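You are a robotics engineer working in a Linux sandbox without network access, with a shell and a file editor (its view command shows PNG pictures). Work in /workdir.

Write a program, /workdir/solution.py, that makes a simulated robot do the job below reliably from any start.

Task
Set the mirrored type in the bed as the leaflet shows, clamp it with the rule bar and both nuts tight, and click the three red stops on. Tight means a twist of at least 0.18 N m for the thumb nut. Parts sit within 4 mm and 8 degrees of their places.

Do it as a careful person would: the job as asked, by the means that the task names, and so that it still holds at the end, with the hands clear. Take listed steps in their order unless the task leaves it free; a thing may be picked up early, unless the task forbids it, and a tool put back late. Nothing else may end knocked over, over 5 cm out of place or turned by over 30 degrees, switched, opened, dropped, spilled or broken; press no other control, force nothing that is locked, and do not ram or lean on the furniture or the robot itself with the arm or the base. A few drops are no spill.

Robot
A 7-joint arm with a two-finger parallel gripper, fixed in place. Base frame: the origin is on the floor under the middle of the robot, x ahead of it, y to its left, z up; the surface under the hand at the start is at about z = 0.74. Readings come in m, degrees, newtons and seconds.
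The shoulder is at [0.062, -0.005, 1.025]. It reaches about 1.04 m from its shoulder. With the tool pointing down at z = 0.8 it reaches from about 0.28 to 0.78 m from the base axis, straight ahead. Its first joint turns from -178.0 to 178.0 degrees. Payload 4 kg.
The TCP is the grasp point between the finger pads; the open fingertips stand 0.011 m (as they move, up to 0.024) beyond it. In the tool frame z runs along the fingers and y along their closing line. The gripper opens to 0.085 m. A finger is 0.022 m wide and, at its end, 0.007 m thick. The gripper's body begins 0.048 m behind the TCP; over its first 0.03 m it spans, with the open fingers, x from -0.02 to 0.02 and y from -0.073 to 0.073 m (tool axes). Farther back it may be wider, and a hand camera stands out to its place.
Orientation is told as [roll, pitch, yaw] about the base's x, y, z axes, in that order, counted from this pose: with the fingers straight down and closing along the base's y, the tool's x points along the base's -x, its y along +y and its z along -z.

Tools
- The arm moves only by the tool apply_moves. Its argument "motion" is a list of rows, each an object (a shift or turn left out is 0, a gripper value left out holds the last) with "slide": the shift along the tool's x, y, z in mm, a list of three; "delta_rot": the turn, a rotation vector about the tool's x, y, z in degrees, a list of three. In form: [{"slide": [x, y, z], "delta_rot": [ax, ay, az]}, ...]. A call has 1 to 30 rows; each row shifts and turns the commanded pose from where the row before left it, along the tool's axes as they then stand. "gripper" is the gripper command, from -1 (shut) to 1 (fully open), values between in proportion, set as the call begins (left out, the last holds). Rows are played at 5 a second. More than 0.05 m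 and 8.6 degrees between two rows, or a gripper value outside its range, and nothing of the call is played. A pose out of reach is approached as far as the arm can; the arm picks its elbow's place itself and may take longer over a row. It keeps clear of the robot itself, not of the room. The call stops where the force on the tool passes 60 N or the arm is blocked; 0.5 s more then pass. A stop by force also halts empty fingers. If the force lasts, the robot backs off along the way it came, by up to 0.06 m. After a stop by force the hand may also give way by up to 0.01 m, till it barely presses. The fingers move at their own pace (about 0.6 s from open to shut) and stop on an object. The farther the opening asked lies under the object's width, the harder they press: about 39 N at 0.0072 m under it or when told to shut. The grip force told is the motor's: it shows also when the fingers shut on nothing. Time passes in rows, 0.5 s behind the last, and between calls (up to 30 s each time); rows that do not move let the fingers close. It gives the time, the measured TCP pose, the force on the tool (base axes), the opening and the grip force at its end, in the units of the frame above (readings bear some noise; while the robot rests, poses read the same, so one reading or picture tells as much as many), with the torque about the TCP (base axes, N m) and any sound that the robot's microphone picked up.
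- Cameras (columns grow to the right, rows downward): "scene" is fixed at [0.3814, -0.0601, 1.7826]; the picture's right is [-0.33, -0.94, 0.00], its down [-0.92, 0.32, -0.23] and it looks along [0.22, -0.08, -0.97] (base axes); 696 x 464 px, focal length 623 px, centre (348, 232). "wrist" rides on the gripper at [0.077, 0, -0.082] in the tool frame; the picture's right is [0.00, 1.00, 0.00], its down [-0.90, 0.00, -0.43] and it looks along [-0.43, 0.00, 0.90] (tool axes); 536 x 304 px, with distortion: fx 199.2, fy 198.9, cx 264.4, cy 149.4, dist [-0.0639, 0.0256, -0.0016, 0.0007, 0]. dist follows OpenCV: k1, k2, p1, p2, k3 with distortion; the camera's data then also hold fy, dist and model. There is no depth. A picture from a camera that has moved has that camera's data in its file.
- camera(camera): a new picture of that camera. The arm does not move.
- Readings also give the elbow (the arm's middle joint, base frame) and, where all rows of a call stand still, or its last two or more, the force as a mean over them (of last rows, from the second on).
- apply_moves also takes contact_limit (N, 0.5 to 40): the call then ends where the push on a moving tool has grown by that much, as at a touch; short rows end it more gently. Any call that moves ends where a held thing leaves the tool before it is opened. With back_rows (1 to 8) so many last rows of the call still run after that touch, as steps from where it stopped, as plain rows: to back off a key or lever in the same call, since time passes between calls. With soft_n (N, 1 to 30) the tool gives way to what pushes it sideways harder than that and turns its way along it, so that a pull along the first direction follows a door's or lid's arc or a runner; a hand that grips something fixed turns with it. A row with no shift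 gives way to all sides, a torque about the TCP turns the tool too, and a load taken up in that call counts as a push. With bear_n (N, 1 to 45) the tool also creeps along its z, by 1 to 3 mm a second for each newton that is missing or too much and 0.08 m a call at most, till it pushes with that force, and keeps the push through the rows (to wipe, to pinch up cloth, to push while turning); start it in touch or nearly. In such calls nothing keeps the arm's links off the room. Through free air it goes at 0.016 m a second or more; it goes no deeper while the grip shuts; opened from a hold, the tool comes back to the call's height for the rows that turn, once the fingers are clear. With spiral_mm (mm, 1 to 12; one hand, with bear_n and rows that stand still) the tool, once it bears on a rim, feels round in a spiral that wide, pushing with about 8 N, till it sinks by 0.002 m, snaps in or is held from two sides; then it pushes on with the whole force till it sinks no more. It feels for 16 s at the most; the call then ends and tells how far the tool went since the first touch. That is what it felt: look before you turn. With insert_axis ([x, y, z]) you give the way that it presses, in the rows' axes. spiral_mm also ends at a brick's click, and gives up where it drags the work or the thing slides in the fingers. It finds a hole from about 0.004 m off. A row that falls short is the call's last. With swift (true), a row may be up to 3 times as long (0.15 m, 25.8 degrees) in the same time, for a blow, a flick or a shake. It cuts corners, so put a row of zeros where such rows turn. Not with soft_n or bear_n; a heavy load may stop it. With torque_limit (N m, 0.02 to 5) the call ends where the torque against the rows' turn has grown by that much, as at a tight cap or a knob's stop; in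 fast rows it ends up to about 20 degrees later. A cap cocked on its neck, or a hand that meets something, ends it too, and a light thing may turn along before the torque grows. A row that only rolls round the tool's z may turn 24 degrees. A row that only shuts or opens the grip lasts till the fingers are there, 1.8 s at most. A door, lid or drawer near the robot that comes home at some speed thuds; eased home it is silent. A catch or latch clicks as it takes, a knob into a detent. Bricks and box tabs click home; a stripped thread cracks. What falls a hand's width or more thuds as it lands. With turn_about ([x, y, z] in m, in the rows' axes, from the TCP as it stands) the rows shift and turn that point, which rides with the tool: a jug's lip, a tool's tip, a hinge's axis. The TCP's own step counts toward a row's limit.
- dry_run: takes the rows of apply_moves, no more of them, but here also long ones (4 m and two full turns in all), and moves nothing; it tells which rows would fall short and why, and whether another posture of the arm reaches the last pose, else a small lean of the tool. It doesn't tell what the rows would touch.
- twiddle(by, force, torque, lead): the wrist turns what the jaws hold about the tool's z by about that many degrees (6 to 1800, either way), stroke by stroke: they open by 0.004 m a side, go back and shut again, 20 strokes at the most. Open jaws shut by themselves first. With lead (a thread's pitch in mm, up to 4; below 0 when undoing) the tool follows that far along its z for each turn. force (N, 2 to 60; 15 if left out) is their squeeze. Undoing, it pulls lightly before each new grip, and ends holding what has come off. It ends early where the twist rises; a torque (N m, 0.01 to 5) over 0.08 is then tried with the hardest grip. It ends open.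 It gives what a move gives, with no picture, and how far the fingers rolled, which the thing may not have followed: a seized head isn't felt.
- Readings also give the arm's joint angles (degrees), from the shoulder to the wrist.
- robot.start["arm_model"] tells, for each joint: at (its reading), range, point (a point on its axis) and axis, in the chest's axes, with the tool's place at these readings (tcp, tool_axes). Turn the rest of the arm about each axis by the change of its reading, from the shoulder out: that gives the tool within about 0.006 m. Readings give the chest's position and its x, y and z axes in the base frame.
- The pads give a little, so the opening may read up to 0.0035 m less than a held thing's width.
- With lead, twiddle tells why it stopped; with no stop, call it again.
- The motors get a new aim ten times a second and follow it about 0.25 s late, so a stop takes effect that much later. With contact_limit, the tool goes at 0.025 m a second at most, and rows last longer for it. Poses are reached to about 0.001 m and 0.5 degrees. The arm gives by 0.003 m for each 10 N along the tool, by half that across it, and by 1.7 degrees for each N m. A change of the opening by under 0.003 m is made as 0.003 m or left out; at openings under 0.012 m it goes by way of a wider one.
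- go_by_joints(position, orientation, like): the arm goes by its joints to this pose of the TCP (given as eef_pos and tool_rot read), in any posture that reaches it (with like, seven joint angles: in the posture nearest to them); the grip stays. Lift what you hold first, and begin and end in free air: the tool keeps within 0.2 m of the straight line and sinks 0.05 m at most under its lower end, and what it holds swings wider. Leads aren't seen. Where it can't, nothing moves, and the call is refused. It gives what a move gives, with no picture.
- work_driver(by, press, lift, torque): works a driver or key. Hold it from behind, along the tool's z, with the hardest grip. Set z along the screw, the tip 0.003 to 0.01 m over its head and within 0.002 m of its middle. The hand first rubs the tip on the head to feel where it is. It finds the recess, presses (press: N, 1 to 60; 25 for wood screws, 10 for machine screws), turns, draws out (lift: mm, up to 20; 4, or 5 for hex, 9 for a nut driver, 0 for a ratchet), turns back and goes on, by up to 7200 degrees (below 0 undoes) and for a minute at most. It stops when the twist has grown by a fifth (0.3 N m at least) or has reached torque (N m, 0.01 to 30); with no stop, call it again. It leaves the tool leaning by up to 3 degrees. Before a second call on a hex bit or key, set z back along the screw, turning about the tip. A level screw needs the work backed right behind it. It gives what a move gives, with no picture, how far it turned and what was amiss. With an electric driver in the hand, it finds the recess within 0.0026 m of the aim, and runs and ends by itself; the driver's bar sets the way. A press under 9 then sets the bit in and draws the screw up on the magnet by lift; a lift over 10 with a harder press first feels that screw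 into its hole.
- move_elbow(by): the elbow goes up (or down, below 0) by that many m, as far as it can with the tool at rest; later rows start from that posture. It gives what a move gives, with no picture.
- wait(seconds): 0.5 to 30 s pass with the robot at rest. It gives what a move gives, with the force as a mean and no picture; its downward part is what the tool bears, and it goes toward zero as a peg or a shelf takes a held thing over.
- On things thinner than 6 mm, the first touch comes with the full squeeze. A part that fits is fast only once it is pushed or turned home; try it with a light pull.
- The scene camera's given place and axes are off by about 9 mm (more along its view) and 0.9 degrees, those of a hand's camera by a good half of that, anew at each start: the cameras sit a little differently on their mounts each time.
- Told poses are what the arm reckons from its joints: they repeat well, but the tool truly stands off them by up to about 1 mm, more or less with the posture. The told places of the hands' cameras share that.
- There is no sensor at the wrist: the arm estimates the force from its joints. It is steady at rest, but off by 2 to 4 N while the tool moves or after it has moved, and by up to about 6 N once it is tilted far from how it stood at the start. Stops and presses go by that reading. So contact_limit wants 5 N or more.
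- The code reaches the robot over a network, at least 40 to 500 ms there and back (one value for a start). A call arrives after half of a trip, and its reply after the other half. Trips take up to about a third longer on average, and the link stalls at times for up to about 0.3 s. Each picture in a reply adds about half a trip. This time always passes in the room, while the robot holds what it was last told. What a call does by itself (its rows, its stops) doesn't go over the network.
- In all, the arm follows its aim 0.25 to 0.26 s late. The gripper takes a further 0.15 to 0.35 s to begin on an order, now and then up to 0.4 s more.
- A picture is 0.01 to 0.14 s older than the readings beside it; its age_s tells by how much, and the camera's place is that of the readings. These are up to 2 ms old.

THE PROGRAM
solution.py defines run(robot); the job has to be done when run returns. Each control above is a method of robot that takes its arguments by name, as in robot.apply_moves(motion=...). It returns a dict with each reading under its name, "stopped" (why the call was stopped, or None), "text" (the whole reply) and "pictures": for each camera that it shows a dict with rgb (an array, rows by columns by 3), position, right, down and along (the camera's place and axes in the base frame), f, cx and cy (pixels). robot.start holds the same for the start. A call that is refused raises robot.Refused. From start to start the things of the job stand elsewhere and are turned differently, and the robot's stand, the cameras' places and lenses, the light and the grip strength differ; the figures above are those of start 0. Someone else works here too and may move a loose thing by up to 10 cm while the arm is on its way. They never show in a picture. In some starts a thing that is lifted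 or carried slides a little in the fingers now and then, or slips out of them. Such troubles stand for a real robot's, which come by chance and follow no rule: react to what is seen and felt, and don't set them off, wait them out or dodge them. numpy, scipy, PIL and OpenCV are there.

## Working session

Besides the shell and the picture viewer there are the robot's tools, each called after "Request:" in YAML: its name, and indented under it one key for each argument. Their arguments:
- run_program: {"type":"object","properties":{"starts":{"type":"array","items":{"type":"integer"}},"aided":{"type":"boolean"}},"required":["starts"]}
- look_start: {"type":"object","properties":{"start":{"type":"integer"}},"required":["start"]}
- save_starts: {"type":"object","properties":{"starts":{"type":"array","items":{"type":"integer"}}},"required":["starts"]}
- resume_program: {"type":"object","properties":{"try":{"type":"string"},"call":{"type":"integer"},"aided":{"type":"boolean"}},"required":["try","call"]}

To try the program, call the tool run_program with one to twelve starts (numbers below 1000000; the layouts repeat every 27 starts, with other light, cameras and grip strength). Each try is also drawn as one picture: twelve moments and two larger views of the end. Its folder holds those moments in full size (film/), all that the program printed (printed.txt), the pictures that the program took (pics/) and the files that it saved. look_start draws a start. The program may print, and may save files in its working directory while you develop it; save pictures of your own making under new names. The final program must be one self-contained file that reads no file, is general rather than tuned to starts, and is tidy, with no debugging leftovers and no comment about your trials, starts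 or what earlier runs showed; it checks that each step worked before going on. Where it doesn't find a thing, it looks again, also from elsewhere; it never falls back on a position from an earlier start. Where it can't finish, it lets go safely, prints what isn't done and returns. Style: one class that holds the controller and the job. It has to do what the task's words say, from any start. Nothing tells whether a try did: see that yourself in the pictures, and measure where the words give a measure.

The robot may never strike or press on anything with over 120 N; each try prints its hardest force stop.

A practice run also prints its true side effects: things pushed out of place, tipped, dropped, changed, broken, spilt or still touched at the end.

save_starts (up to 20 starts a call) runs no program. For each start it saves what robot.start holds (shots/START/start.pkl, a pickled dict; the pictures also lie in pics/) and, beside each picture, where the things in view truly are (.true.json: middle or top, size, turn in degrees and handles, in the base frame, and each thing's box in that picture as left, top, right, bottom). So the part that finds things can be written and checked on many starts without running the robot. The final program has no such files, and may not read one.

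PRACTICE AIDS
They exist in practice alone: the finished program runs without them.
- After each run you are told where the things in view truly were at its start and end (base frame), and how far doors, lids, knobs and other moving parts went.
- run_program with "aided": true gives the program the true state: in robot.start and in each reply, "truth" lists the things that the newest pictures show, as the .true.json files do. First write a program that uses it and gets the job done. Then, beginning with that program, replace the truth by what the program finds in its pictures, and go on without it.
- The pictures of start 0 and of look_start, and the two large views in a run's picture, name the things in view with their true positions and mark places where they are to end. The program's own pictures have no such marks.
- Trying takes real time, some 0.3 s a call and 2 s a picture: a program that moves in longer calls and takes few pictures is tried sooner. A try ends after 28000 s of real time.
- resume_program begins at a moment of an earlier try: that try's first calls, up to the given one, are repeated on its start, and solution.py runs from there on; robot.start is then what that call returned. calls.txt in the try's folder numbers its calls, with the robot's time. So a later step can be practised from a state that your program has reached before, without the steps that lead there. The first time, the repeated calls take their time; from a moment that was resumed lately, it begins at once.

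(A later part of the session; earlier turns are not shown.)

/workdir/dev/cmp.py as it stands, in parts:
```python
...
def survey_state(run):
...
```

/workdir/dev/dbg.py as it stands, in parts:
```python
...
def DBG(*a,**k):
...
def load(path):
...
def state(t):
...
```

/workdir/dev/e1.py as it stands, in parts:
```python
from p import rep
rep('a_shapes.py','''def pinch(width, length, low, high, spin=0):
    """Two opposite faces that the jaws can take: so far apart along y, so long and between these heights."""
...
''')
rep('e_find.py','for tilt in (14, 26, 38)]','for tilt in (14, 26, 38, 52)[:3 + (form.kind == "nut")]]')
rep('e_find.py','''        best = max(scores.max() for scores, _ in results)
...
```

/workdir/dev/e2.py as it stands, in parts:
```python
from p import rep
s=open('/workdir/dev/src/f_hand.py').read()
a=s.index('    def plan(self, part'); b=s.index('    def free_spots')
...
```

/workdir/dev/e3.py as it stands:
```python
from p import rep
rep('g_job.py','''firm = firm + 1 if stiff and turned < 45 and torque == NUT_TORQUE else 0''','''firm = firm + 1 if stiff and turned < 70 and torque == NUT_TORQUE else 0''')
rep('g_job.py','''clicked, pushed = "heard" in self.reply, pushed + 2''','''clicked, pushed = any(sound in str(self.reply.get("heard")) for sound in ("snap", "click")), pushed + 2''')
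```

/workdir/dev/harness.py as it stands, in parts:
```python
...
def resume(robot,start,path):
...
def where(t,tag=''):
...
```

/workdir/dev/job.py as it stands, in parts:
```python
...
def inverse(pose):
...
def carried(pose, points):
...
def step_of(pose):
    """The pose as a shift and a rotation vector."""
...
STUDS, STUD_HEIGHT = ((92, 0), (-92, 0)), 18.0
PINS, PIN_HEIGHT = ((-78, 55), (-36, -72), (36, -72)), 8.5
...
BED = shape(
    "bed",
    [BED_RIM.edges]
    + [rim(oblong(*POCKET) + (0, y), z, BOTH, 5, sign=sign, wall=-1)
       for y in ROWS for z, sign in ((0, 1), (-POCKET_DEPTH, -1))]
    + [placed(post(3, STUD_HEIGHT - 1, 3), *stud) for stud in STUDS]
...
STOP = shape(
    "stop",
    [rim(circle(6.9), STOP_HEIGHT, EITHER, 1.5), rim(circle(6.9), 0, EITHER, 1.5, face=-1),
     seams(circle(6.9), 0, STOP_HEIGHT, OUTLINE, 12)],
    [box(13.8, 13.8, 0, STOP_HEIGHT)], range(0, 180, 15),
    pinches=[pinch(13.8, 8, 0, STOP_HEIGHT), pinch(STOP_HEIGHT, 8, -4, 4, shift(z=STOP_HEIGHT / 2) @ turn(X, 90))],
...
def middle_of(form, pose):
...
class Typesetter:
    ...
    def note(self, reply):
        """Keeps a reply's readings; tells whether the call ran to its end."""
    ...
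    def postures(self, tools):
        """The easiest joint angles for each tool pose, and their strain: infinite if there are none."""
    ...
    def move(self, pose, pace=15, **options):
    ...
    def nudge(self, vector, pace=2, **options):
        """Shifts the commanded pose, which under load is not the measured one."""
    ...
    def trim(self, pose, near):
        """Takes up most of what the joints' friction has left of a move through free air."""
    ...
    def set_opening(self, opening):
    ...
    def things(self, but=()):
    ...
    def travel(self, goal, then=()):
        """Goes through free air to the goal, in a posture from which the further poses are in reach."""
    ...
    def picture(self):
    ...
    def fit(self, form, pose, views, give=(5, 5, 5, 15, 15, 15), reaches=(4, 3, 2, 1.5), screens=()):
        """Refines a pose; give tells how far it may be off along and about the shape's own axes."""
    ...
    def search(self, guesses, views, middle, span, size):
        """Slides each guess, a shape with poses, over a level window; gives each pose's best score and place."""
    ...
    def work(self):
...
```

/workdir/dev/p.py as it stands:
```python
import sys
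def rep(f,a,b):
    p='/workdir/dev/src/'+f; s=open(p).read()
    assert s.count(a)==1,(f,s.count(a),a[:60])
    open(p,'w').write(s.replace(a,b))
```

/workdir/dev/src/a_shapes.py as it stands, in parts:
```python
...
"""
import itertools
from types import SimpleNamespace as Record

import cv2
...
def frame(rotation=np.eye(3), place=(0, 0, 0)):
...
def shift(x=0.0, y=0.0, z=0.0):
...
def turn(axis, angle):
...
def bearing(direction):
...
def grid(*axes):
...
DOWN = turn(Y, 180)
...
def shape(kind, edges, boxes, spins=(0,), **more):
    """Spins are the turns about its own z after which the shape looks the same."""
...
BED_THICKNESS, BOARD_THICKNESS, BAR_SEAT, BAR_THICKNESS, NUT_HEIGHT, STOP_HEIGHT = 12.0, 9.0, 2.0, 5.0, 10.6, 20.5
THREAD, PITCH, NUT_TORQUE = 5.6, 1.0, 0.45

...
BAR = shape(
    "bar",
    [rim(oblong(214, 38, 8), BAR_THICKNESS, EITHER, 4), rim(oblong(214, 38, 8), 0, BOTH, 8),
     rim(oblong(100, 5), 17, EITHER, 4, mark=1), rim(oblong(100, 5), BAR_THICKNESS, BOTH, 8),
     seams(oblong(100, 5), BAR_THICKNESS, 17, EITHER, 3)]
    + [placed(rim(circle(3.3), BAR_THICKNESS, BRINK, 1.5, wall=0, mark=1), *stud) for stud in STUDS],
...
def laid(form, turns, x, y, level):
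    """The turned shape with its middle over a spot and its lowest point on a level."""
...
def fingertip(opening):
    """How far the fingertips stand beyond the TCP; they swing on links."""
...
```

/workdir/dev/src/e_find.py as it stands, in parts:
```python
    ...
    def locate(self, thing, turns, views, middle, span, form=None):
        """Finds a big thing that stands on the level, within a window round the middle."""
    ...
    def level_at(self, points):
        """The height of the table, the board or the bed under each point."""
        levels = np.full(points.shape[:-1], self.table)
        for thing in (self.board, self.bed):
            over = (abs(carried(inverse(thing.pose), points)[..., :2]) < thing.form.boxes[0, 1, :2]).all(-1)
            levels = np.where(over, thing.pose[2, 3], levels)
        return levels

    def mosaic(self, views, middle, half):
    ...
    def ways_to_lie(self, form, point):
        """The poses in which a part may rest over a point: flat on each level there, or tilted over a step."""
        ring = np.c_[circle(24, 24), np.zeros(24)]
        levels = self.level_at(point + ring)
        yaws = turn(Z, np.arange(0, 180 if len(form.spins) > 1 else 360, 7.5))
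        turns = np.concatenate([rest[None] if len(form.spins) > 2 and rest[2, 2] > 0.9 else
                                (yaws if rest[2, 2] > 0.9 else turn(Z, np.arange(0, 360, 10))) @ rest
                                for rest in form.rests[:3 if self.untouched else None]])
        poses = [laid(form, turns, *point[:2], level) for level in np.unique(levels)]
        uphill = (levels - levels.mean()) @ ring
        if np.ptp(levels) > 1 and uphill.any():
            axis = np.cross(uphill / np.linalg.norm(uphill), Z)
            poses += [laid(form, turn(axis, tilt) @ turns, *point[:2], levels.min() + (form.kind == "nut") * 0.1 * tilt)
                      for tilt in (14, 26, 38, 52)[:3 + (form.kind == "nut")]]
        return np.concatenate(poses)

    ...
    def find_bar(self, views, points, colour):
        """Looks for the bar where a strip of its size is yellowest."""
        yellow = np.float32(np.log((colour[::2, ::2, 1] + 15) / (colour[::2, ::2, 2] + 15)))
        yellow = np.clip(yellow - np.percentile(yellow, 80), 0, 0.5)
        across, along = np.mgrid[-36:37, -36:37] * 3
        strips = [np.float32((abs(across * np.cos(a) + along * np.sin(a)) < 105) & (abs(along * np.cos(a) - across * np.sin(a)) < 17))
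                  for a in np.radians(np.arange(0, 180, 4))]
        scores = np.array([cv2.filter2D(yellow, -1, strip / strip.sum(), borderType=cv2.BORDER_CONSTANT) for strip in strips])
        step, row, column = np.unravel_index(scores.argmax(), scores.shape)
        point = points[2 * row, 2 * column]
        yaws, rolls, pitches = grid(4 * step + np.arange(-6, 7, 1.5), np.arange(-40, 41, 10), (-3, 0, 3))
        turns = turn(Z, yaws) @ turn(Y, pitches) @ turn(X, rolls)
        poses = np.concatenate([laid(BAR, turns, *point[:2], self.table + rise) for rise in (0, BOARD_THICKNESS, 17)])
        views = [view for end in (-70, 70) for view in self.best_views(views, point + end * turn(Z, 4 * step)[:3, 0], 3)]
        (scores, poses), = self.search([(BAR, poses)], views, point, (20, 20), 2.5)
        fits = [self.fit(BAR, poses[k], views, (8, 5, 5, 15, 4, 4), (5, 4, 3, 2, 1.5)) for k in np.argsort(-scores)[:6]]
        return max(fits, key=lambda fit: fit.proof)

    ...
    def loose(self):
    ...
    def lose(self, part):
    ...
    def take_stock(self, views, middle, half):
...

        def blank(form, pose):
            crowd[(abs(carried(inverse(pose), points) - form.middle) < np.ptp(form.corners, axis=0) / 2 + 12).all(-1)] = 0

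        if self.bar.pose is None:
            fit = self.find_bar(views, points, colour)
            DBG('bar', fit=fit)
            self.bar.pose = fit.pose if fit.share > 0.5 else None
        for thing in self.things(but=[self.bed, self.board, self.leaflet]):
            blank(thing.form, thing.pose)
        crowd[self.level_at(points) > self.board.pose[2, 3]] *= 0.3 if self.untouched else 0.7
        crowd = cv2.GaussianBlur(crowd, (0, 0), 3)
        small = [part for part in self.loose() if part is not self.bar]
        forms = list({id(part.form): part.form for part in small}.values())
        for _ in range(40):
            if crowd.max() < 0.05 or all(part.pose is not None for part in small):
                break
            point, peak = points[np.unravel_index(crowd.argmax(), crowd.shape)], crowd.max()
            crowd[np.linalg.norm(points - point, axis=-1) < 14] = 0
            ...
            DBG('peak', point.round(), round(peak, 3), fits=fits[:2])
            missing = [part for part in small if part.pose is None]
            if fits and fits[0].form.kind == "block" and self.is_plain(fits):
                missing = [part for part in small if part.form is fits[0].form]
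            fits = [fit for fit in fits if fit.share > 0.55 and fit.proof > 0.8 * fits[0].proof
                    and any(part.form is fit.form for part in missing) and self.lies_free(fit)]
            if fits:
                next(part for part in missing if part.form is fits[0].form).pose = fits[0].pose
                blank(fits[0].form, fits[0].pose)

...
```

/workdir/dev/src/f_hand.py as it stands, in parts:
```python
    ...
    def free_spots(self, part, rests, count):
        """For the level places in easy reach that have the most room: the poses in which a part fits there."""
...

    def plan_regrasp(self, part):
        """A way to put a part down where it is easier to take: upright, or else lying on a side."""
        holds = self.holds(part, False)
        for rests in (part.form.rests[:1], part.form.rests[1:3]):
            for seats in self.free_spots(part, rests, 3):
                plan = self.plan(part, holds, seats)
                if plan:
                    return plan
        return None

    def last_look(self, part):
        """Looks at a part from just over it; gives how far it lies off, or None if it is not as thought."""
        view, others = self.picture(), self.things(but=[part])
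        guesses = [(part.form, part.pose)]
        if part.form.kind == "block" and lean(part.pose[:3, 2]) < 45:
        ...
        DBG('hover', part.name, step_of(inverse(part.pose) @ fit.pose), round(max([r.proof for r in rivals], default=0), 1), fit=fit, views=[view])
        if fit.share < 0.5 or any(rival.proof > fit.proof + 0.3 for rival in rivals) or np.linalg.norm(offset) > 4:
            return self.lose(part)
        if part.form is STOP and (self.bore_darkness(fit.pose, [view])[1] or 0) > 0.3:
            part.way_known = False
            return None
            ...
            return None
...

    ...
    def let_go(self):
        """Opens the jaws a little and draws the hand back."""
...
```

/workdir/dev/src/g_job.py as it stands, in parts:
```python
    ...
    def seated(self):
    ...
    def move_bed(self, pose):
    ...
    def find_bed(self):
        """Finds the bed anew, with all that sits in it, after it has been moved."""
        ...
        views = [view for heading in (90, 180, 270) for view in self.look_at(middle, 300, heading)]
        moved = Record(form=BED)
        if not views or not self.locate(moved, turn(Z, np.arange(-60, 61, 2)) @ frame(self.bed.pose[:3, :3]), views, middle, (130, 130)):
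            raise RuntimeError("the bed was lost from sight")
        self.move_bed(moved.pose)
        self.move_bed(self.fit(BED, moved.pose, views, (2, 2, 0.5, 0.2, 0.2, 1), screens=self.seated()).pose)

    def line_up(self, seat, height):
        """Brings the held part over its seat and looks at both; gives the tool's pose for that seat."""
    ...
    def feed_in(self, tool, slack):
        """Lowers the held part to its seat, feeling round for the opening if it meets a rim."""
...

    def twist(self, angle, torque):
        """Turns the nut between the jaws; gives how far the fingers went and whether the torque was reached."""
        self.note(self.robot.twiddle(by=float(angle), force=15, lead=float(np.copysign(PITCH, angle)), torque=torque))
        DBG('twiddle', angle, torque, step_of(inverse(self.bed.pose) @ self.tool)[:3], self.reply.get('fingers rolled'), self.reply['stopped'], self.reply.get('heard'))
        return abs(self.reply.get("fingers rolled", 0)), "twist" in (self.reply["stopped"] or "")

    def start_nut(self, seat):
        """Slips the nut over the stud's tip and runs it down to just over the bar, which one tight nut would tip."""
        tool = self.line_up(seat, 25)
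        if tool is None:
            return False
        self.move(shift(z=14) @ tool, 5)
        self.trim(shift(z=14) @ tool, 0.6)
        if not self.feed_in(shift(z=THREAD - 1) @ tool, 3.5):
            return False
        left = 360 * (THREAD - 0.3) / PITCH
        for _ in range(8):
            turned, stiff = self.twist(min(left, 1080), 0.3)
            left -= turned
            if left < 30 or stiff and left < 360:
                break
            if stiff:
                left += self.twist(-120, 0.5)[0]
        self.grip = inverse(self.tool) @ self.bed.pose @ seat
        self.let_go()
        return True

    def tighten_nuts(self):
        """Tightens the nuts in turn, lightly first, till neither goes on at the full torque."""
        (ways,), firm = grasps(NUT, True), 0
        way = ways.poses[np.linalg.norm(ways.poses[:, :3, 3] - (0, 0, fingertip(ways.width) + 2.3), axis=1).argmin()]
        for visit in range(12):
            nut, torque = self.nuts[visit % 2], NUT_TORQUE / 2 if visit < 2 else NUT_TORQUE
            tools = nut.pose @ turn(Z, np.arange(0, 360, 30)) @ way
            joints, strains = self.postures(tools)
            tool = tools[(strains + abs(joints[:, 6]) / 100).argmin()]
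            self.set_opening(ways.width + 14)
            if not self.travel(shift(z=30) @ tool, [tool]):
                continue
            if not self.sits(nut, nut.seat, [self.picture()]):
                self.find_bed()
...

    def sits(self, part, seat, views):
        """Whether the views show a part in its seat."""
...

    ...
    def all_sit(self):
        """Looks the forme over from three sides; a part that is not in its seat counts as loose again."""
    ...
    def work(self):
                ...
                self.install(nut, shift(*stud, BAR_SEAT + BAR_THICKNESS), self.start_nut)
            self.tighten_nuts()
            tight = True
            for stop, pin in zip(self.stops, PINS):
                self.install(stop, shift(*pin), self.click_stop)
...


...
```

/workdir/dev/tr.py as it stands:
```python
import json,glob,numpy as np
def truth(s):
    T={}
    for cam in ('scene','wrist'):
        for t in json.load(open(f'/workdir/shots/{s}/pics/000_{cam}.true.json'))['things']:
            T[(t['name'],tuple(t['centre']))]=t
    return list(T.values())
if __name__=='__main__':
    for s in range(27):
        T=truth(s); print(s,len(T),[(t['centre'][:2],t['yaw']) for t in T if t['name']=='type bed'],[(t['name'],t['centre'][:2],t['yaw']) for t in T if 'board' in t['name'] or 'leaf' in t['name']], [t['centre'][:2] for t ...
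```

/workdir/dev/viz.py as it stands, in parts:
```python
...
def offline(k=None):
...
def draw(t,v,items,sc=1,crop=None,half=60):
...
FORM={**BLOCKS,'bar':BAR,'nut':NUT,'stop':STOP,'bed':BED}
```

```bash
cd /workdir/dev; cat > x1.py <<'EOF'
from viz import *
ims=[]
L=load('/workdir/runs/018_start100'); st=[k['state'] for a,k in L if a and a[0]=='survey'][0]; t=offline(st)
H=[k for a,k in L if a and a[0]=='hover' and a[1]=='G']
for k in (H[0],H[2],H[-3]): ims.append(draw(t,k['views'][0],[(FORM[k['form']],k['pose'])],3,middle_of(FORM['G'],k['pose']),55))
L=load('/workdir/runs/018_start91'); st=[k['state'] for a,k in L if a and a[0]=='survey'][0]; t=offline(st)
print(step_of(inverse(t.board.pose)@t.bed.pose))
i=[j for j,(a,k) in enumerate(L) if a and a[0]=='DONE' and a[1]=='first stop'][0]
for a,k in L[i-2:i]:
    ims.append(draw(t,k['views'][0],[(FORM[k['form']],k['pose']),(BED,st['bed'])],3,middle_of(STOP,k['pose']),55))
ims.append(ims[-1]*0)
im=np.vstack([np.hstack(ims[k:k+3]) for k in range(0,len(ims),3)])
cv2.imwrite('a.png',im[...,::-1])
EOF
python x1.py; grep '^hover G\|^closed\|^regrasp G\|DONE G' ../runs/018_start100/dbg.txt | sed -n '18,40p' | sed 's/np.float[0-9]*//g; s/array//' | cut -c1-130; for d in ../runs/018_*; do python - <<EOF
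from viz import *
from cmp import survey_state
t=offline(survey_state('$(basename $d)'))
print('$(basename $d)',step_of(inverse(t.board.pose)@t.bed.pose)[[0,1,5]].round(),'pins x on board',carried(inverse(t.board.pose)@t.bed.pose,np.c_[np.array(PINS+STUDS),np.zeros(5)])[:,0].round())
EOF
done
```

```text
[-108.68  -22.71   12.      0.01    0.05    1.09]
hover G [-0.11 -0.19  0.3  -0.02  1.35  0.07] 0 G [ 694.6 -266.2  751.9] y85 t90 p1.8 s0.41 m0.00 n73
regrasp G ((1.8), 42, (13.0), ([ 406., -322.,  752.]), (90.0))
hover G [-0.2  -0.21  0.24 -0.22  1.89 -0.03] 0 G [ 694.5 -266.   752. ] y49 t90 p1.8 s0.42 m0.00 n73
regrasp G ((1.8), 42, (14.0), ([ 406., -322.,  752.]), (90.0))
hover G [ 0.1  -0.56  0.03 -0.35  2.56  0.71] 0 G [ 694.9 -266.1  752.4] y124 t89 p2.7 s0.52 m0.00 n73
closed [ 0.26 -0.14  0.45 -0.02  0.06 -0.05] 42.0 42
regrasp G ((3.4), 32, (30.0), ([ 398., -316.,  740.]), (0.0))
hover G [-0.2   0.28 -1.78  0.74 -1.64  0.34] 0 G [ 400.1 -316.8  751.9] y128 t92 p5.6 s0.68 m0.64 n151
closed [-0.84  0.12 -0.11  0.15 -0.1   0.09] 31.9 32
hover G [ 1.    0.19 -0.28  0.26 -0.   -0.29] 4.2 G [ 397.6 -242.4  750.6] y-120 t0 p5.4 s0.66 m0.82 n151
closed [ 0.35  0.19 -0.13  0.2  -0.1   0.2 ] 31.9 32
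closed up [0.34 0.08 0.8  0.   0.38 0.18] [-0.2  2.6  0. ]
DONE G 747.7
closed [ 0.35  0.15  0.6  -0.24 -0.05  0.28] 31.9 32
closed up [ 0.78 -0.16  0.78 -0.09  0.2   0.21] [-1.7  5.1 -0.5]
closed [ 0.09 -0.7   0.03  0.03  0.25 -0.01] 31.9 32
closed up [ 0.24 -0.27 -0.34 -0.08  0.02 -0.07] [-0.7  5.1  1.1]
closed [ 1.15  0.1   0.17 -0.33 -0.05 -0.25] 31.9 32
closed [-0.13  0.65 -0.58  0.1  -0.2   0.35] 31.9 32
closed [-0.17  0.06  0.37 -0.1   0.   -0.  ] 31.9 32
closed up [ 0.27 -0.51  0.38 -0.13  0.22  0.13] [0.2 3.9 0.2]
closed [ 0.32 -0.19  0.34 -0.08  0.32  0.25] 31.9 32
closed up [ 0.21 -0.03  0.84  0.02  0.1  -0.06] [0.9 3.2 0.5]
018_start100 [-40.  -0. -90.] pins x on board [  15. -112. -112.  -40.  -40.]
018_start102 [-40.   0. -90.] pins x on board [  15. -112. -112.  -40.  -40.]
018_start82 [-40.  -0. -90.] pins x on board [  15. -112. -112.  -40.  -40.]
018_start83 [-40.  -0. -90.] pins x on board [  15. -112. -112.  -40.  -40.]
018_start84 [-109.   -6.    8.] pins x on board [-194. -134.  -63.  -18. -200.]
018_start85 [-31.  14. 100.] pins x on board [-72.  46.  34. -46. -16.]
018_start87 [-132.    2. -115.] pins x on board [ -49. -182. -212. -170.  -94.]
018_start90 [ -85.  -16. -172.] pins x on board [  -1.  -59. -131. -176.    6.]
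018_start91 [-109.  -23.    1.] pins x on board [-188. -143.  -71.  -17. -201.]
018_start93 [-40.  -0. -90.] pins x on board [  15. -112. -112.  -40.  -40.]
018_start95 [-101.  -41.  178.] pins x on board [ -25.  -62. -134. -193.   -9.]
018_start98 [-134.    0.  -39.] pins x on board [-160. -208. -152.  -63. -206.]
```

View /workdir/dev/a.png

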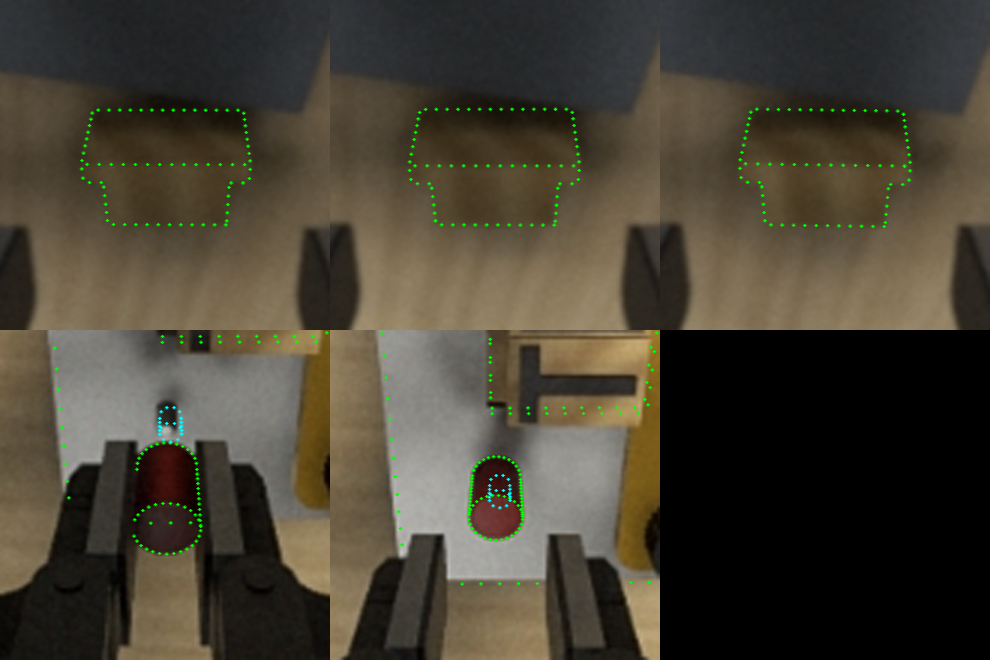

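```bash
cd /workdir/runs; grep -l 'hold nothing\|shut on nothing\|no room' 018_*/dbg.txt; grep -B7 -A22 'shut on nothing' 018_*/dbg.txt | cut -d- -f2- | cut -c1-140 | grep -v '^peak' | head -48; grep -B3 -A3 'no room' 018_*/dbg.txt | cut -c1-170
```

```text
018_start100/dbg.txt
018_start93/dbg.txt
DONE first nut 1285.4
hover second nut [-0.13  0.2  -0.17  0.34  0.48  0.18] 0 nut [ 659.4 -194.4  755.1] y-127 t4 p4.0 s0.64 m0.65 n80
closed [ 0.07  0.26 -0.53  0.1   0.14  0.05] 25.2 25
held [-0.86 -0.09 -0.55  0.01  1.52  0.  ] nut [554.  165.5 797.6] y60 t2 p3.6 s0.60 m0.37 n80
bed [-0.26 -0.03  0.02  0.   -0.   -0.  ] 0.61 134
lowered 1.1 [-0.18  0.11 -1.09  0.23  0.14 -0.35] [-1.  -1.4  4.3]
twiddle 1080 0.3 [-92.08  -0.55  40.09] 960.0 None None
92.28   0.35  43.09] 540.0 the grip shut on nothing None
twiddle 408.0 0.3 [-92.18   0.75  43.09] 0.0 the jaws are shut, and hold nothing None
twiddle 408.0 0.3 [-92.18   0.75  43.09] 0.0 the jaws are shut, and hold nothing None
twiddle 408.0 0.3 [-92.18   0.75  43.09] 0.0 the jaws are shut, and hold nothing None
twiddle 408.0 0.3 [-92.18   0.75  43.09] 0.0 the jaws are shut, and hold nothing None
twiddle 408.0 0.3 [-92.18   0.75  43.09] 0.0 the jaws are shut, and hold nothing None
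twiddle 408.0 0.3 [-92.18   0.75  43.09] 0.0 the jaws are shut, and hold nothing None
sits second nut [-0.44  0.97 -0.    0.69 -0.09 -0.28] nut [552.5 165.7 773.5] y60 t1 p4.0 s0.65 m0.01 n79
DONE second nut 1450.1
sits first nut [ 0.15 -0.09 -0.42 -0.71 -0.29  0.25] nut [553.1 -18.3 773.4] y45 t1 p3.4 s0.62 m0.01 n62
twiddle 540 0.225 [91.71  0.02 33.06] 444.0 the twist at the wrist rose to the torque asked for None
sits second nut [-0.82  0.74  0.15 -0.08  0.36  0.19] nut [552.4 165.4 773.7] y60 t1 p3.5 s0.59 m0.07 n79
twiddle 540 0.225 [-91.6    0.18  32.19] 402.0 the twist at the wrist rose to the torque asked for None
sits first nut [ 0.1  -0.96 -0.71 -0.84 -0.48  0.12] nut [553.7 -18.9 773.1] y45 t1 p3.4 s0.62 m0.02 n62
twiddle 540 0.45 [91.71  0.02 34.06] 296.0 the twist at the wrist rose to the torque asked for None
sits second nut [ 0.16 -0.21 -0.21 -0.12 -0.86  0.38] nut [553.7 165.6 773.3] y60 t1 p3.4 s0.59 m0.00 n77
twiddle 540 0.45 [-92.39  -0.13  33.29] 411.0 it turns too hard, or the strokes slip, at about 0.43 N m None
sits first nut [ 0.19 -0.5  -0.65 -0.46 -0.72  0.2 ] nut [553.4 -18.6 773.2] y45 t1 p3.3 s0.60 m0.01 n62
twiddle 540 0.45 [91.51 -0.38 33.96] 267.0 the twist at the wrist rose to the torque asked for None
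sits second nut [ 0.12  0.17 -0.33  0.02  0.13  0.35] nut [553.4 165.9 773.2] y60 t0 p2.7 s0.53 m0.01 n62
twiddle 540 0.45 [-92.6    0.17  32.99] 118.0 the twist at the wrist rose to the torque asked for None
sits first nut [ 0.01 -0.31 -0.65 -0.46  0.    0.35] nut [553.2 -18.5 773.2] y45 t0 p3.4 s0.62 m0.01 n62
twiddle 540 0.45 [92.21  0.32 34.36] 540.0 None None
018_start93/dbg.txt-sits second nut [-0.53  0.49 -0.01  0.46  0.27  0.45] nut [553.9 217.2 773.3] y-75 t0 p4.7 s0.72 m0.24 n79
018_start93/dbg.txt-twiddle 540 0.45 [-92.88   0.16  34.2 ] 21.0 the twist at the wrist rose to the torque asked for None
018_start93/dbg.txt-sits first nut [-0.75 -0.23  0.05  0.24 -0.77  0.2 ] nut [552.6  33.3 773.6] y-75 t1 p3.7 s0.62 m0.14 n79
018_start93/dbg.txt:twiddle 540 0.45 [91.12 -1.38 33.33] 282.0 the arm has no room for the strokes None
018_start93/dbg.txt-sits second nut [-0.92  0.19  0.13  0.32 -0.13  0.35] nut [553.6 217.5 773.4] y-75 t0 p4.7 s0.72 m0.25 n79
018_start93/dbg.txt-twiddle 540 0.45 [-93.28  -0.04  34.  ] 203.0 the twist at the wrist rose to the torque asked for None
018_start93/dbg.txt-sits first nut [-1.61 -1.27  0.06 -0.41  0.04  0.16] nut [551.5  33.8 773.6] y-75 t0 p4.0 s0.64 m0.21 n79
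```

```bash
cd /workdir/runs; F() { sed 's/np.float[0-9]*//g; s/array//' | cut -c1-150; }; grep -B5 -A8 'dropped' 018_start102/dbg.txt 018_start91/dbg.txt -h | F; echo; grep -A12 'DONE moon' 018_start84/dbg.txt | grep -v ^sits | F; grep -A22 'regrasp rule bar' 018_start84/dbg.txt | grep -v ^sits | head -16| F; echo; grep -h -A4 'regrasp first nut' 018_start93/dbg.txt | F; grep -h '^hover' 018_*/dbg.txt | sed 's/.* s0/0/' | awk '{print substr($1,1,3)}' | sort | uniq -c
```

```text
closed [-0.4   0.19  0.51 -0.1  -0.   -0.  ] 31.9 32
held [-0.05 -0.51 -0.63 -0.8   0.17 -0.04] moon [568.8  99.4 788.8] y40 t1 p5.1 s0.78 m0.79 n73
put -0.0 [0.8 2.5 0.7]
hover moon [-0.33  0.26 -0.87 -0.   -1.49  0.12] 2.5 moon [567.8 100.  758.7] y40 t1 p4.7 s0.69 m0.80 n90
closed [-0.39 -0.08 -0.42  0.1  -0.1   0.  ] 31.9 32
dropped moon 0.0 None
seek moon [574.95 -56.1  740.11]
peak [588.  -8. 756.] 0.228 moon [591.9 -23.7 772. ] y-1 t1 p9.6 s0.76 m0.77 n337 h[0.08 0.26] | moon [591.9 -23.7 772. ] y-1 t1 p9.6 s0.76 m0.77 n337
hover moon [-0.02 -0.01 -0.72 -0.2  -0.3   0.22] 3.5 moon [591.8 -23.7 771.2] y-1 t1 p5.7 s0.78 m0.78 n96
closed [-0.9  -0.57  0.72  0.15 -0.13  0.06] 31.9 32
held [ 0.09 -0.15 -0.52 -0.03 -0.99 -0.09] moon [567.4 -77.7 794.5] y-90 t1 p5.2 s0.73 m0.75 n95
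bed [-0.18  0.15  0.04 -0.    0.    0.01] 0.68 181
lowered 0.0 [-0.27 -0.34 -0.03  0.05 -0.03 -0.21] [0.3 1.  2.4]
closed up [ 0.6   0.42  0.34 -0.04  0.23  0.22] [0.7 3.5 0.4]
--
closed [ 0.65 -0.14  0.2  -0.17  0.1   0.18] 32.0 32
held [-0.71 -0.57 -0.59  0.13 -0.11  0.53] H [584.9 214.8 787.1] y121 t0 p5.5 s0.69 m0.69 n134
put 2.0 [-0.3  0.6  4.6]
hover H [-1.   -0.24  0.86 -0.64 -0.41 -0.68] 4.7 H [583.8 213.9 759.1] y119 t1 p7.3 s0.80 m0.89 n160
closed [-0.02 -0.05  0.33  0.   -0.   -0.2 ] 32.0 32
dropped H 0.0 None
seek H [571.22 171.06 738.77]
peak [580. 200. 755.] 0.311 H [577.8 197.  760.8] y110 t0 p12.7 s0.80 m0.89 n518 h[0.13 0.39] | H [577.8 197.  760.8] y110 t0 p12.6 s0.79 m0.89 n518 h
hover H [ 0.48 -0.57 -0.67  0.28  0.24  0.12] 4.8 H [578.2 197.7 760.1] y110 t1 p7.1 s0.78 m0.87 n159
closed [-0.59 -0.56  0.16 -0.01  0.32  0.14] 32.0 32
held [-0.45  0.31 -0.3  -0.13  1.   -0.02] H [514.6 -12.  794.2] y1 t1 p5.4 s0.68 m0.63 n137
bed [ 0.63  0.12  0.39 -0.01 -0.01 -0.07] 0.72 262
lowered 0.0 [-0.45 -0.69 -0.05 -0.01 -0.07  0.12] [0.1 1.2 3.1]
closed up [ 0.2   0.61  0.36  0.08  0.26 -0.26] [-2.9  2.1  2.2]

DONE moon 604.0
regrasp rule bar ((2.7), (27.33058716893609), (4.0), ([521., 333., 755.]), (20.0))
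hover rule bar [-0.47  0.31 -0.04 10.    0.3   1.17] 0 bar [732.8  61.3 760.6] y82 t41 p4.8 s0.54 m0.58 n243
regrasp rule bar ((2.7), (27.33058716893609), (4.0), ([521., 333., 755.]), (20.0))
hover rule bar [-0.47  0.31 -0.04 10.    0.3   1.17] 0 bar [732.8  61.3 760.6] y82 t41 p4.8 s0.54 m0.58 n243
regrasp rule bar ((2.9), (27.33058716893609), (15.0), ([518., 332., 755.]), (20.0))
hover rule bar [  0.36  -3.02   0.9  -10.3    0.3    0.01] 0 bar [734.4  61.4 760.2] y82 t30 p9.9 s0.87 m0.87 n240
regrasp rule bar ((2.8), (26.964389813827076), (13.0), ([518., 332., 755.]), (20.0))
hover rule bar [-0.06 -0.17 -0.36 -0.26 -0.09  0.04] 0 bar [734.4  61.3 759.8] y82 t30 p10.2 s0.88 m0.88 n240
closed [-0.01 -0.3  -0.76  0.02  0.31  0.04] 26.8 26.964389813827076
held [-0.28  0.19 -0.53  0.3   0.08  0.14] bar [516.8 334.7 791.9] y0 t20 p8.3 s0.80 m0.83 n210
put 0.1 [-0.5  1.   0. ]
seek rule bar [517.98 334.42 739.49]
bar bar [519.1 330.8 756.8] y0 t0 p23.5 s0.87 m0.79 n1404
hover rule bar [-0.48 -0.3   0.45 -0.31 -0.49 -0.08] 0 bar [518.6 330.5 757.2] y0 t1 p8.6 s0.89 m0.90 n163
closed [-0.06  0.56 -0.51  0.16 -0.07  0.34] 4.8 5
held [ 0.07 -0.15  0.01  0.01 -0.18  0.01] bar [485.2 119.  799. ] y8 t0 p5.5 s0.68 m0.69 n137
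bed [-0.06  0.    0.01  0.    0.   -0.  ] 0.74 100
lowered -0.1 [-0.04  0.02  0.13  0.16 -0.04 -0.35] [-0.8 -0.4  2.1]

regrasp first nut ((3.0), 25, (11.0), ([488., 350., 749.]), (0.0))
hover first nut [-0.26  0.47 -0.57  1.71  5.21  0.35] 0 nut [453.1 -29.1 751.8] y-6 t42 p4.8 s0.74 m0.60 n76
regrasp first nut ((3.0), 25, (11.0), ([488., 350., 749.]), (0.0))
hover first nut [ 0.23 -0.37  0.48  1.56  1.76 -0.  ] 0 nut [453.1 -29.6 752.4] y-4 t40 p5.3 s0.78 m0.68 n81
closed [ 0.74  0.37  0.47 -0.18  0.08  0.03] 24.9 25
held [-0.18  0.17  0.67 -0.71 -3.55  0.24] nut [487.3 351.3 784.7] y-60 t4 p5.0 s0.75 m0.69 n77
put 0.7 [-1.3  0.2  6. ]
      1 0.1
      8 0.4
      5 0.5
     34 0.6
    131 0.7
     56 0.8
      3 0.9
```

```bash
cd /workdir/dev; cat > e4.py <<'EOF'
from p import rep
s=open('/workdir/dev/src/g_job.py').read()
a=s.index('    def twist(self'); b=s.index('    def sits(self')
s=s[:a]+'''    def twist(self, angle, torque):
        """Turns the nut between the jaws; gives how far the fingers went and the twist that stopped them."""
        self.note(self.robot.twiddle(by=float(angle), force=15, lead=float(np.copysign(PITCH, angle)), torque=torque))
        DBG('twiddle', angle, torque, step_of(inverse(self.bed.pose) @ self.tool)[:3], self.reply.get('fingers rolled'), self.reply['stopped'], self.reply.get('heard'))
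        why = self.reply["stopped"] or ""
        slip = re.search(r"about ([\\d.]+) N m", why)
        return abs(self.reply.get("fingers rolled", 0)), float(slip[1]) if slip else torque * ("twist" in why)

    def straddle(self, seat, angle):
        """Brings the open jaws down round a nut on its stud, with room left to follow it through an angle."""
        nut = self.bed.pose @ seat
        height = fingertip(25) + 2 + PITCH * angle / 360
        if self.opening < 31:
            self.set_opening(37)
        self.move(nut @ shift(z=height) @ turn(Z, bearing((inverse(nut) @ self.tool)[:3, 0]) + 180) @ DOWN, 4, contact_limit=9)
        return (inverse(nut) @ self.tool)[2, 3] < height + 3

    def start_nut(self, seat):
        """Slips the nut over the stud's tip and runs it down to just over the bar, which one tight nut would tip."""
        tool = self.line_up(seat, 25)
        if tool is None:
            return False
        self.move(shift(z=14) @ tool, 5)
        self.trim(shift(z=14) @ tool, 0.6)
        if not self.feed_in(shift(z=THREAD - 1) @ tool, 3.5):
            return False
        left, angle = 360 * (THREAD - 0.3) / PITCH, 480
        for _ in range(8):
            turned, felt = self.twist(angle, 0.3)
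            left -= turned
            if left < 30 or felt and left < 360:
                break
            if felt:
                left += self.twist(-120, 0.5)[0]
            angle = min(left, 720)
            self.straddle(seat, angle)
        self.grip = inverse(self.tool) @ self.bed.pose @ seat
        self.let_go()
        return True

    def tighten(self, nut, torques):
        """Tries the torques on a nut till it holds one of them; gives the twist that it held."""
        tools = nut.pose @ turn(Z, np.arange(0, 360, 30)) @ shift(z=fingertip(25) + 3) @ DOWN
        joints, strains = self.postures(tools)
        tool = tools[(strains + abs(joints[:, 6]) / 100).argmin()]
        self.set_opening(39)
        if not self.travel(shift(z=30) @ tool, [tool]):
            return 0
        if not self.sits(nut, nut.seat, [self.picture()]):
            self.find_bed()
            return 0
        felt = 0
        for torque in torques:
            if not felt and self.straddle(nut.seat, 360):
                felt = self.twist(480 if torque <= SNUG else 300, torque)[1]
        self.nudge(30 * Z, 8)
        return felt

    def tighten_nuts(self):
        """Tightens the nuts in turn, lightly first; tells whether both hold well over the twist asked for."""
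        for torques in ([SNUG] * 3, (FIRM, TIGHT), (FIRM, TIGHT, TIGHT)):
            twists = [self.tighten(nut, torques) for nut in self.nuts]
        return min(twists) >= TIGHT

    def press(self, force):
        """Pushes down in small steps till something clicks or the force is reached, and eases off again."""
        clicked, pushed = False, 0
        while not clicked and pushed < 36 and self.force[2] < force:
            self.nudge(-2 * Z)
            clicked, pushed = any(sound in str(self.reply.get("heard")) for sound in ("snap", "click")), pushed + 2
            DBG('press', self.reply.get('heard'), pushed, self.force, step_of(inverse(self.bed.pose) @ self.tool)[:3], round(self.opening, 1))
        self.nudge(pushed * Z, 3)
        return clicked

    def click_stop(self, seat):
        """Pushes the stop onto its pin; where it jams, as on a bed that rocks, the fingertips press it home."""
        tool = self.line_up(seat, 25)
        if tool is None:
            return False
        self.move(shift(z=12) @ tool, 5)
        self.trim(shift(z=12) @ tool, 0.6)
        if not self.feed_in(tool, 3.5):
            return False
        stop, clicked = self.held, self.press(22)
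        self.let_go()
        if not clicked and self.sits(stop, seat @ shift(z=1.5), [self.picture()]):
            top = self.bed.pose @ seat @ shift(z=STOP_HEIGHT + 1.5 + fingertip(0))
            tool = frame(self.tool[:3, :3], top[:3, 3])
            self.set_opening(0)
            self.move(shift(z=4) @ tool, 5, contact_limit=9)
            self.press(38)
            self.nudge(15 * Z, 8)
            self.set_opening(30)
        return True

'''+s[b:]
open('/workdir/dev/src/g_job.py','w').write(s)
rep('a_shapes.py','THREAD, PITCH, NUT_TORQUE = 5.6, 1.0, 0.45','THREAD, PITCH = 5.6, 1.0\nSNUG, TIGHT, FIRM = 0.2, 0.28, 0.36')
rep('a_shapes.py','import itertools\n','import itertools\nimport re\n')
rep('g_job.py','''            self.tighten_nuts()
            tight = True
''','''            tight = self.tighten_nuts() or self.tighten_nuts()
            self.all_sit()
            DBG('DONE', 'tight', self.reply['time_s'], state=state(self))
''')
rep('g_job.py','''        moved = Record(form=BED)
        if not views or not self.locate(moved, turn(Z, np.arange(-60, 61, 2)) @ frame(self.bed.pose[:3, :3]), views, middle, (130, 130)):
            raise RuntimeError("the bed was lost from sight")
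        self.move_bed(moved.pose)
        self.move_bed(self.fit(BED, moved.pose, views, (2, 2, 0.5, 0.2, 0.2, 1), screens=self.seated()).pose)
''','''        tilts, yaws = grid((-6, -3, 0, 3, 6), bearing(self.bed.pose[:3, 0]) + np.arange(-60, 61, 2))
        moved = Record(form=BED)
        DBG('find bed', views=views, state=state(self))
        if not views or not self.locate(moved, turn(Y, tilts) @ turn(Z, yaws), views, middle, (130, 130)):
            raise RuntimeError("the bed was lost from sight")
        self.move_bed(moved.pose)
        self.move_bed(self.fit(BED, moved.pose, views, (2, 2, 2, 2, 2, 1), screens=self.seated()).pose)
''')
rep('f_hand.py','''        if fit.share < 0.5 or any(rival.proof > fit.proof + 0.3 for rival in rivals) or np.linalg.norm(offset) > 4:
            return self.lose(part)
''','''        confirmed = part.last_seen is not None and np.linalg.norm(middle_of(part.form, part.pose) - part.last_seen) < 3
        least, lead = (0.3, 1.2) if confirmed else (0.5, 0.3)
        if fit.share < least or any(rival.proof > fit.proof + lead for rival in rivals) or np.linalg.norm(offset) > 4:
            return self.lose(part)
''')
s=open('/workdir/dev/src/f_hand.py').read()
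a=s.index('    def plan_regrasp(self'); b=s.index('    def last_look(self')
s=s[:a]+'''    def plan_upright(self, part, holds):
        plans = (self.plan(part, holds, seats) for seats in self.free_spots(part, part.form.rests[:1], 3))
        return next(filter(None, plans), None)

    def plan_regrasp(self, part):
        """A way to put a part down upright in easy reach, or else so that it can be set upright from there."""
        holds, pose = self.holds(part, False), part.pose
        plan, detours = self.plan_upright(part, holds), []
        if plan:
            return plan
        for seats in self.free_spots(part, part.form.rests[1:3], 3):
            plans = filter(None, (self.plan(part, holds, some) for some in np.array_split(seats, min(len(seats), 8))))
            for plan in sorted(plans, key=lambda plan: plan.cost)[:3]:
                part.pose = plan.seat
                onward = self.plan_upright(part, self.holds(part, False))
                part.pose = pose
                if onward:
                    return plan
                detours.append(plan)
        return detours[0] if detours else None

'''+s[b:]
open('/workdir/dev/src/f_hand.py','w').write(s)
rep('e_find.py','''        """The height of the table, the board or the bed under each point."""
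        levels = np.full(points.shape[:-1], self.table)
        for thing in (self.board, self.bed):
            over = (abs(carried(inverse(thing.pose), points)[..., :2]) < thing.form.boxes[0, 1, :2]).all(-1)
            levels = np.where(over, thing.pose[2, 3], levels)
        return levels
''','''        """The height of the table, the board, the bed or the forme under each point."""
        levels = np.full(points.shape[:-1], self.table)
        floors = [(self.board, 0), (self.bed, 0), (self.bar, BAR_THICKNESS), *((block, 23) for block in self.blocks)]
        for thing, top in floors:
            if thing is self.board or thing is self.bed or thing.seat is not None:
                over = (abs(carried(inverse(thing.pose), points)[..., :2]) < thing.form.boxes[0, 1, :2] + 0.5).all(-1)
                levels = np.where(over, thing.pose[2, 3] + top, levels)
        return levels
''')
rep('e_find.py','''        poses = [laid(form, turns, *point[:2], level) for level in np.unique(levels)]
''','''        poses = [laid(form, turns, *point[:2], level) for level in self.table + np.unique(np.round(levels - self.table))]
''')
rep('e_find.py','''        def blank(form, pose):
            crowd[(abs(carried(inverse(pose), points) - form.middle) < np.ptp(form.corners, axis=0) / 2 + 12).all(-1)] = 0
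''','''        def covered(things):
            return np.any([(abs(carried(inverse(thing.pose), points) - thing.form.middle)
                            < np.ptp(thing.form.corners, axis=0) / 2 + 12).all(-1) for thing in things], axis=0)
''')
rep('e_find.py','''        for thing in self.things(but=[self.bed, self.board, self.leaflet]):
            blank(thing.form, thing.pose)
''','''        crowd[covered(part for part in self.loose() if part.pose is not None)] = 0
        crowd[covered(self.seated())] *= 0.5
''')
rep('e_find.py','blank(fits[0].form, fits[0].pose)','crowd[covered(fits[:1])] = 0')
rep('e_find.py','''        yaws, rolls, pitches = grid(4 * step + np.arange(-6, 7, 1.5), np.arange(-40, 41, 10), (-3, 0, 3))
        turns = turn(Z, yaws) @ turn(Y, pitches) @ turn(X, rolls)
        poses = np.concatenate([laid(BAR, turns, *point[:2], self.table + rise) for rise in (0, BOARD_THICKNESS, 17)])
''','''        slopes, rises = ((-3, 0, 3), (0, 9, 17)) if self.untouched else ((-12, -6, 0, 6, 12), (0, 9, 21, 30, 40))
        yaws, rolls, pitches = grid(4 * step + np.arange(-6, 7, 1.5), np.arange(-40, 41, 10), slopes)
        turns = turn(Z, yaws) @ turn(Y, pitches) @ turn(X, rolls)
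        poses = np.concatenate([laid(BAR, turns, *point[:2], self.table + rise) for rise in rises])
''')
EOF
python e4.py; python build.py; time python simplan.py 016_start37 017_start63 016_start28 | grep 'seatlean[29]0'; python res.py 018_start98 'DONE second nut'
```

```text
   second stop r757 t90 regrasp c1.0 w14 lean0->0 seatlean90 | regrasp c4.4 w14 lean30->60 seatlean0 | direct c1.4 lean0 o14 3.3s
   third stop  r537 t92 regrasp c2.1 w20 lean2->15 seatlean90 | regrasp c3.9 w14 lean60->30 seatlean0 | direct c1.4 lean0 o14 3.8s
   first stop  r618 t130 regrasp c2.0 w14 lean25->15 seatlean90 | regrasp c3.7 w14 lean30->60 seatlean0 | direct c1.4 lean0 o14 3.2s
   second stop r472 t92 regrasp c1.1 w14 lean2->0 seatlean90 | regrasp c3.8 w14 lean60->30 seatlean0 | direct c1.5 lean0 o14 4.2s
   rule bar    r748 t36 regrasp c2.8 w27 lean2->14 seatlean20 | direct c1.5 lean20 o14 3.3s
[['454', '912.9', 's', 'apply_moves'], ['455', '912.9', 's', 'camera']]
real	0m35.639s
user	0m35.105s
sys	0m0.568s
```

```bash
cd /workdir; cat > solution.py <<'EOF'
import sys; sys.path.insert(0,'/workdir/dev')
from harness import *
def run(robot):
    t=resume(robot,0,'/workdir/dev/resume.pkl'); t.untouched=False
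    def yaws():
        r=robot.camera(camera='scene'); T=r['truth']; T=T['things'] if isinstance(T,dict) else T
        r=robot.camera(camera='wrist'); U=r['truth']; U=U['things'] if isinstance(U,dict) else U
        return sorted({(x['name'][:5],tuple(x['centre']),x['yaw']) for x in T+U if 'nut' in x['name'] or 'bed' in x['name']})
    old=t.tighten
    def logged(nut,torques):
        f=old(nut,torques); DBG('TRUE',nut.name,torques,f,yaws()); return f
    t.tighten=logged
    DBG('TRUE',yaws())
    DBG('result',t.tighten_nuts())
    for tq in (0.18,0.25):
      for n in t.nuts: t.tighten(n,(tq,))
    t.tighten_nuts=lambda:True
    t.work()
EOF
```

```text
(no output)
```

Request:
resume_program:
  try: "018_start98"
  call: 455
  aided: true

```text
start 98: the program ran to its end; ended at 1483 s after 310 calls; force stops 0; side effects: none; picture: runs/019_start98/film.png
truly, at the start (base frame, m): type bed middle [0.459, 0.124, 0.764], turned -39.0 degrees; letter n block middle [0.745, 0.371, 0.756], turned -9.0 degrees; letter i block middle [0.555, 0.468, 0.752], turned 106.0 degrees; letter g block middle [0.673, -0.189, 0.761], turned 159.0 degrees; letter h block middle [0.647, 0.223, 0.761], turned -171.0 degrees; letter t block middle [0.61, 0.357, 0.761], turned -37.0 degrees; star block middle [0.762, 0.283, 0.752], turned 70.0 degrees; letter o block middle [0.677, 0.349, 0.761], turned -2.0 degrees; letter w block middle [0.714, 0.458, 0.757], turned 173.0 degrees; letter l block middle [0.644, 0.274, 0.761], turned 97.0 degrees; moon block middle [0.529, 0.313, 0.761], turned 104.0 degrees; brass rule bar middle [0.719, 0.06, 0.766], turned -80.0 degrees; thumb nut middle [0.581, -0.072, 0.754], turned 152.0 degrees; thumb nut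 middle [0.586, -0.211, 0.745], turned 26.0 degrees; lay stop middle [0.563, -0.128, 0.756], turned -156.0 degrees; lay stop middle [0.502, -0.17, 0.756], turned -101.0 degrees
truly, at the end (base frame, m): type bed middle [0.461, 0.123, 0.764], turned -40.0 degrees; letter n block middle [0.518, 0.124, 0.768], turned 140.0 degrees; letter i block middle [0.502, 0.136, 0.768], turned 140.0 degrees; letter g block middle [0.488, 0.148, 0.768], turned -40.0 degrees; letter h block middle [0.469, 0.163, 0.768], turned 140.0 degrees; letter t block middle [0.451, 0.178, 0.768], turned -40.0 degrees; star block middle [0.475, 0.065, 0.768], turned -40.0 degrees; letter o block middle [0.459, 0.079, 0.768], turned -40.0 degrees; letter w block middle [0.435, 0.099, 0.768], turned -40.0 degrees; letter l block middle [0.415, 0.115, 0.768], turned -40.0 degrees; moon block middle [0.402, 0.126, 0.768], turned -40.0 degrees; brass rule bar middle [0.462, 0.124, 0.771], turned -40.0 degrees; thumb nut middle [0.39, 0.182, 0.773], turned -154.0 degrees; thumb nut middle [0.532, 0.065, 0.773], turned 53.0 degrees; lay stop middle [0.388, 0.091, 0.772], turned 158.0 degrees; lay stop middle [0.436, 0.215, 0.772], turned -41.0 degrees
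The type is set and clamped, and the stops are on.
```

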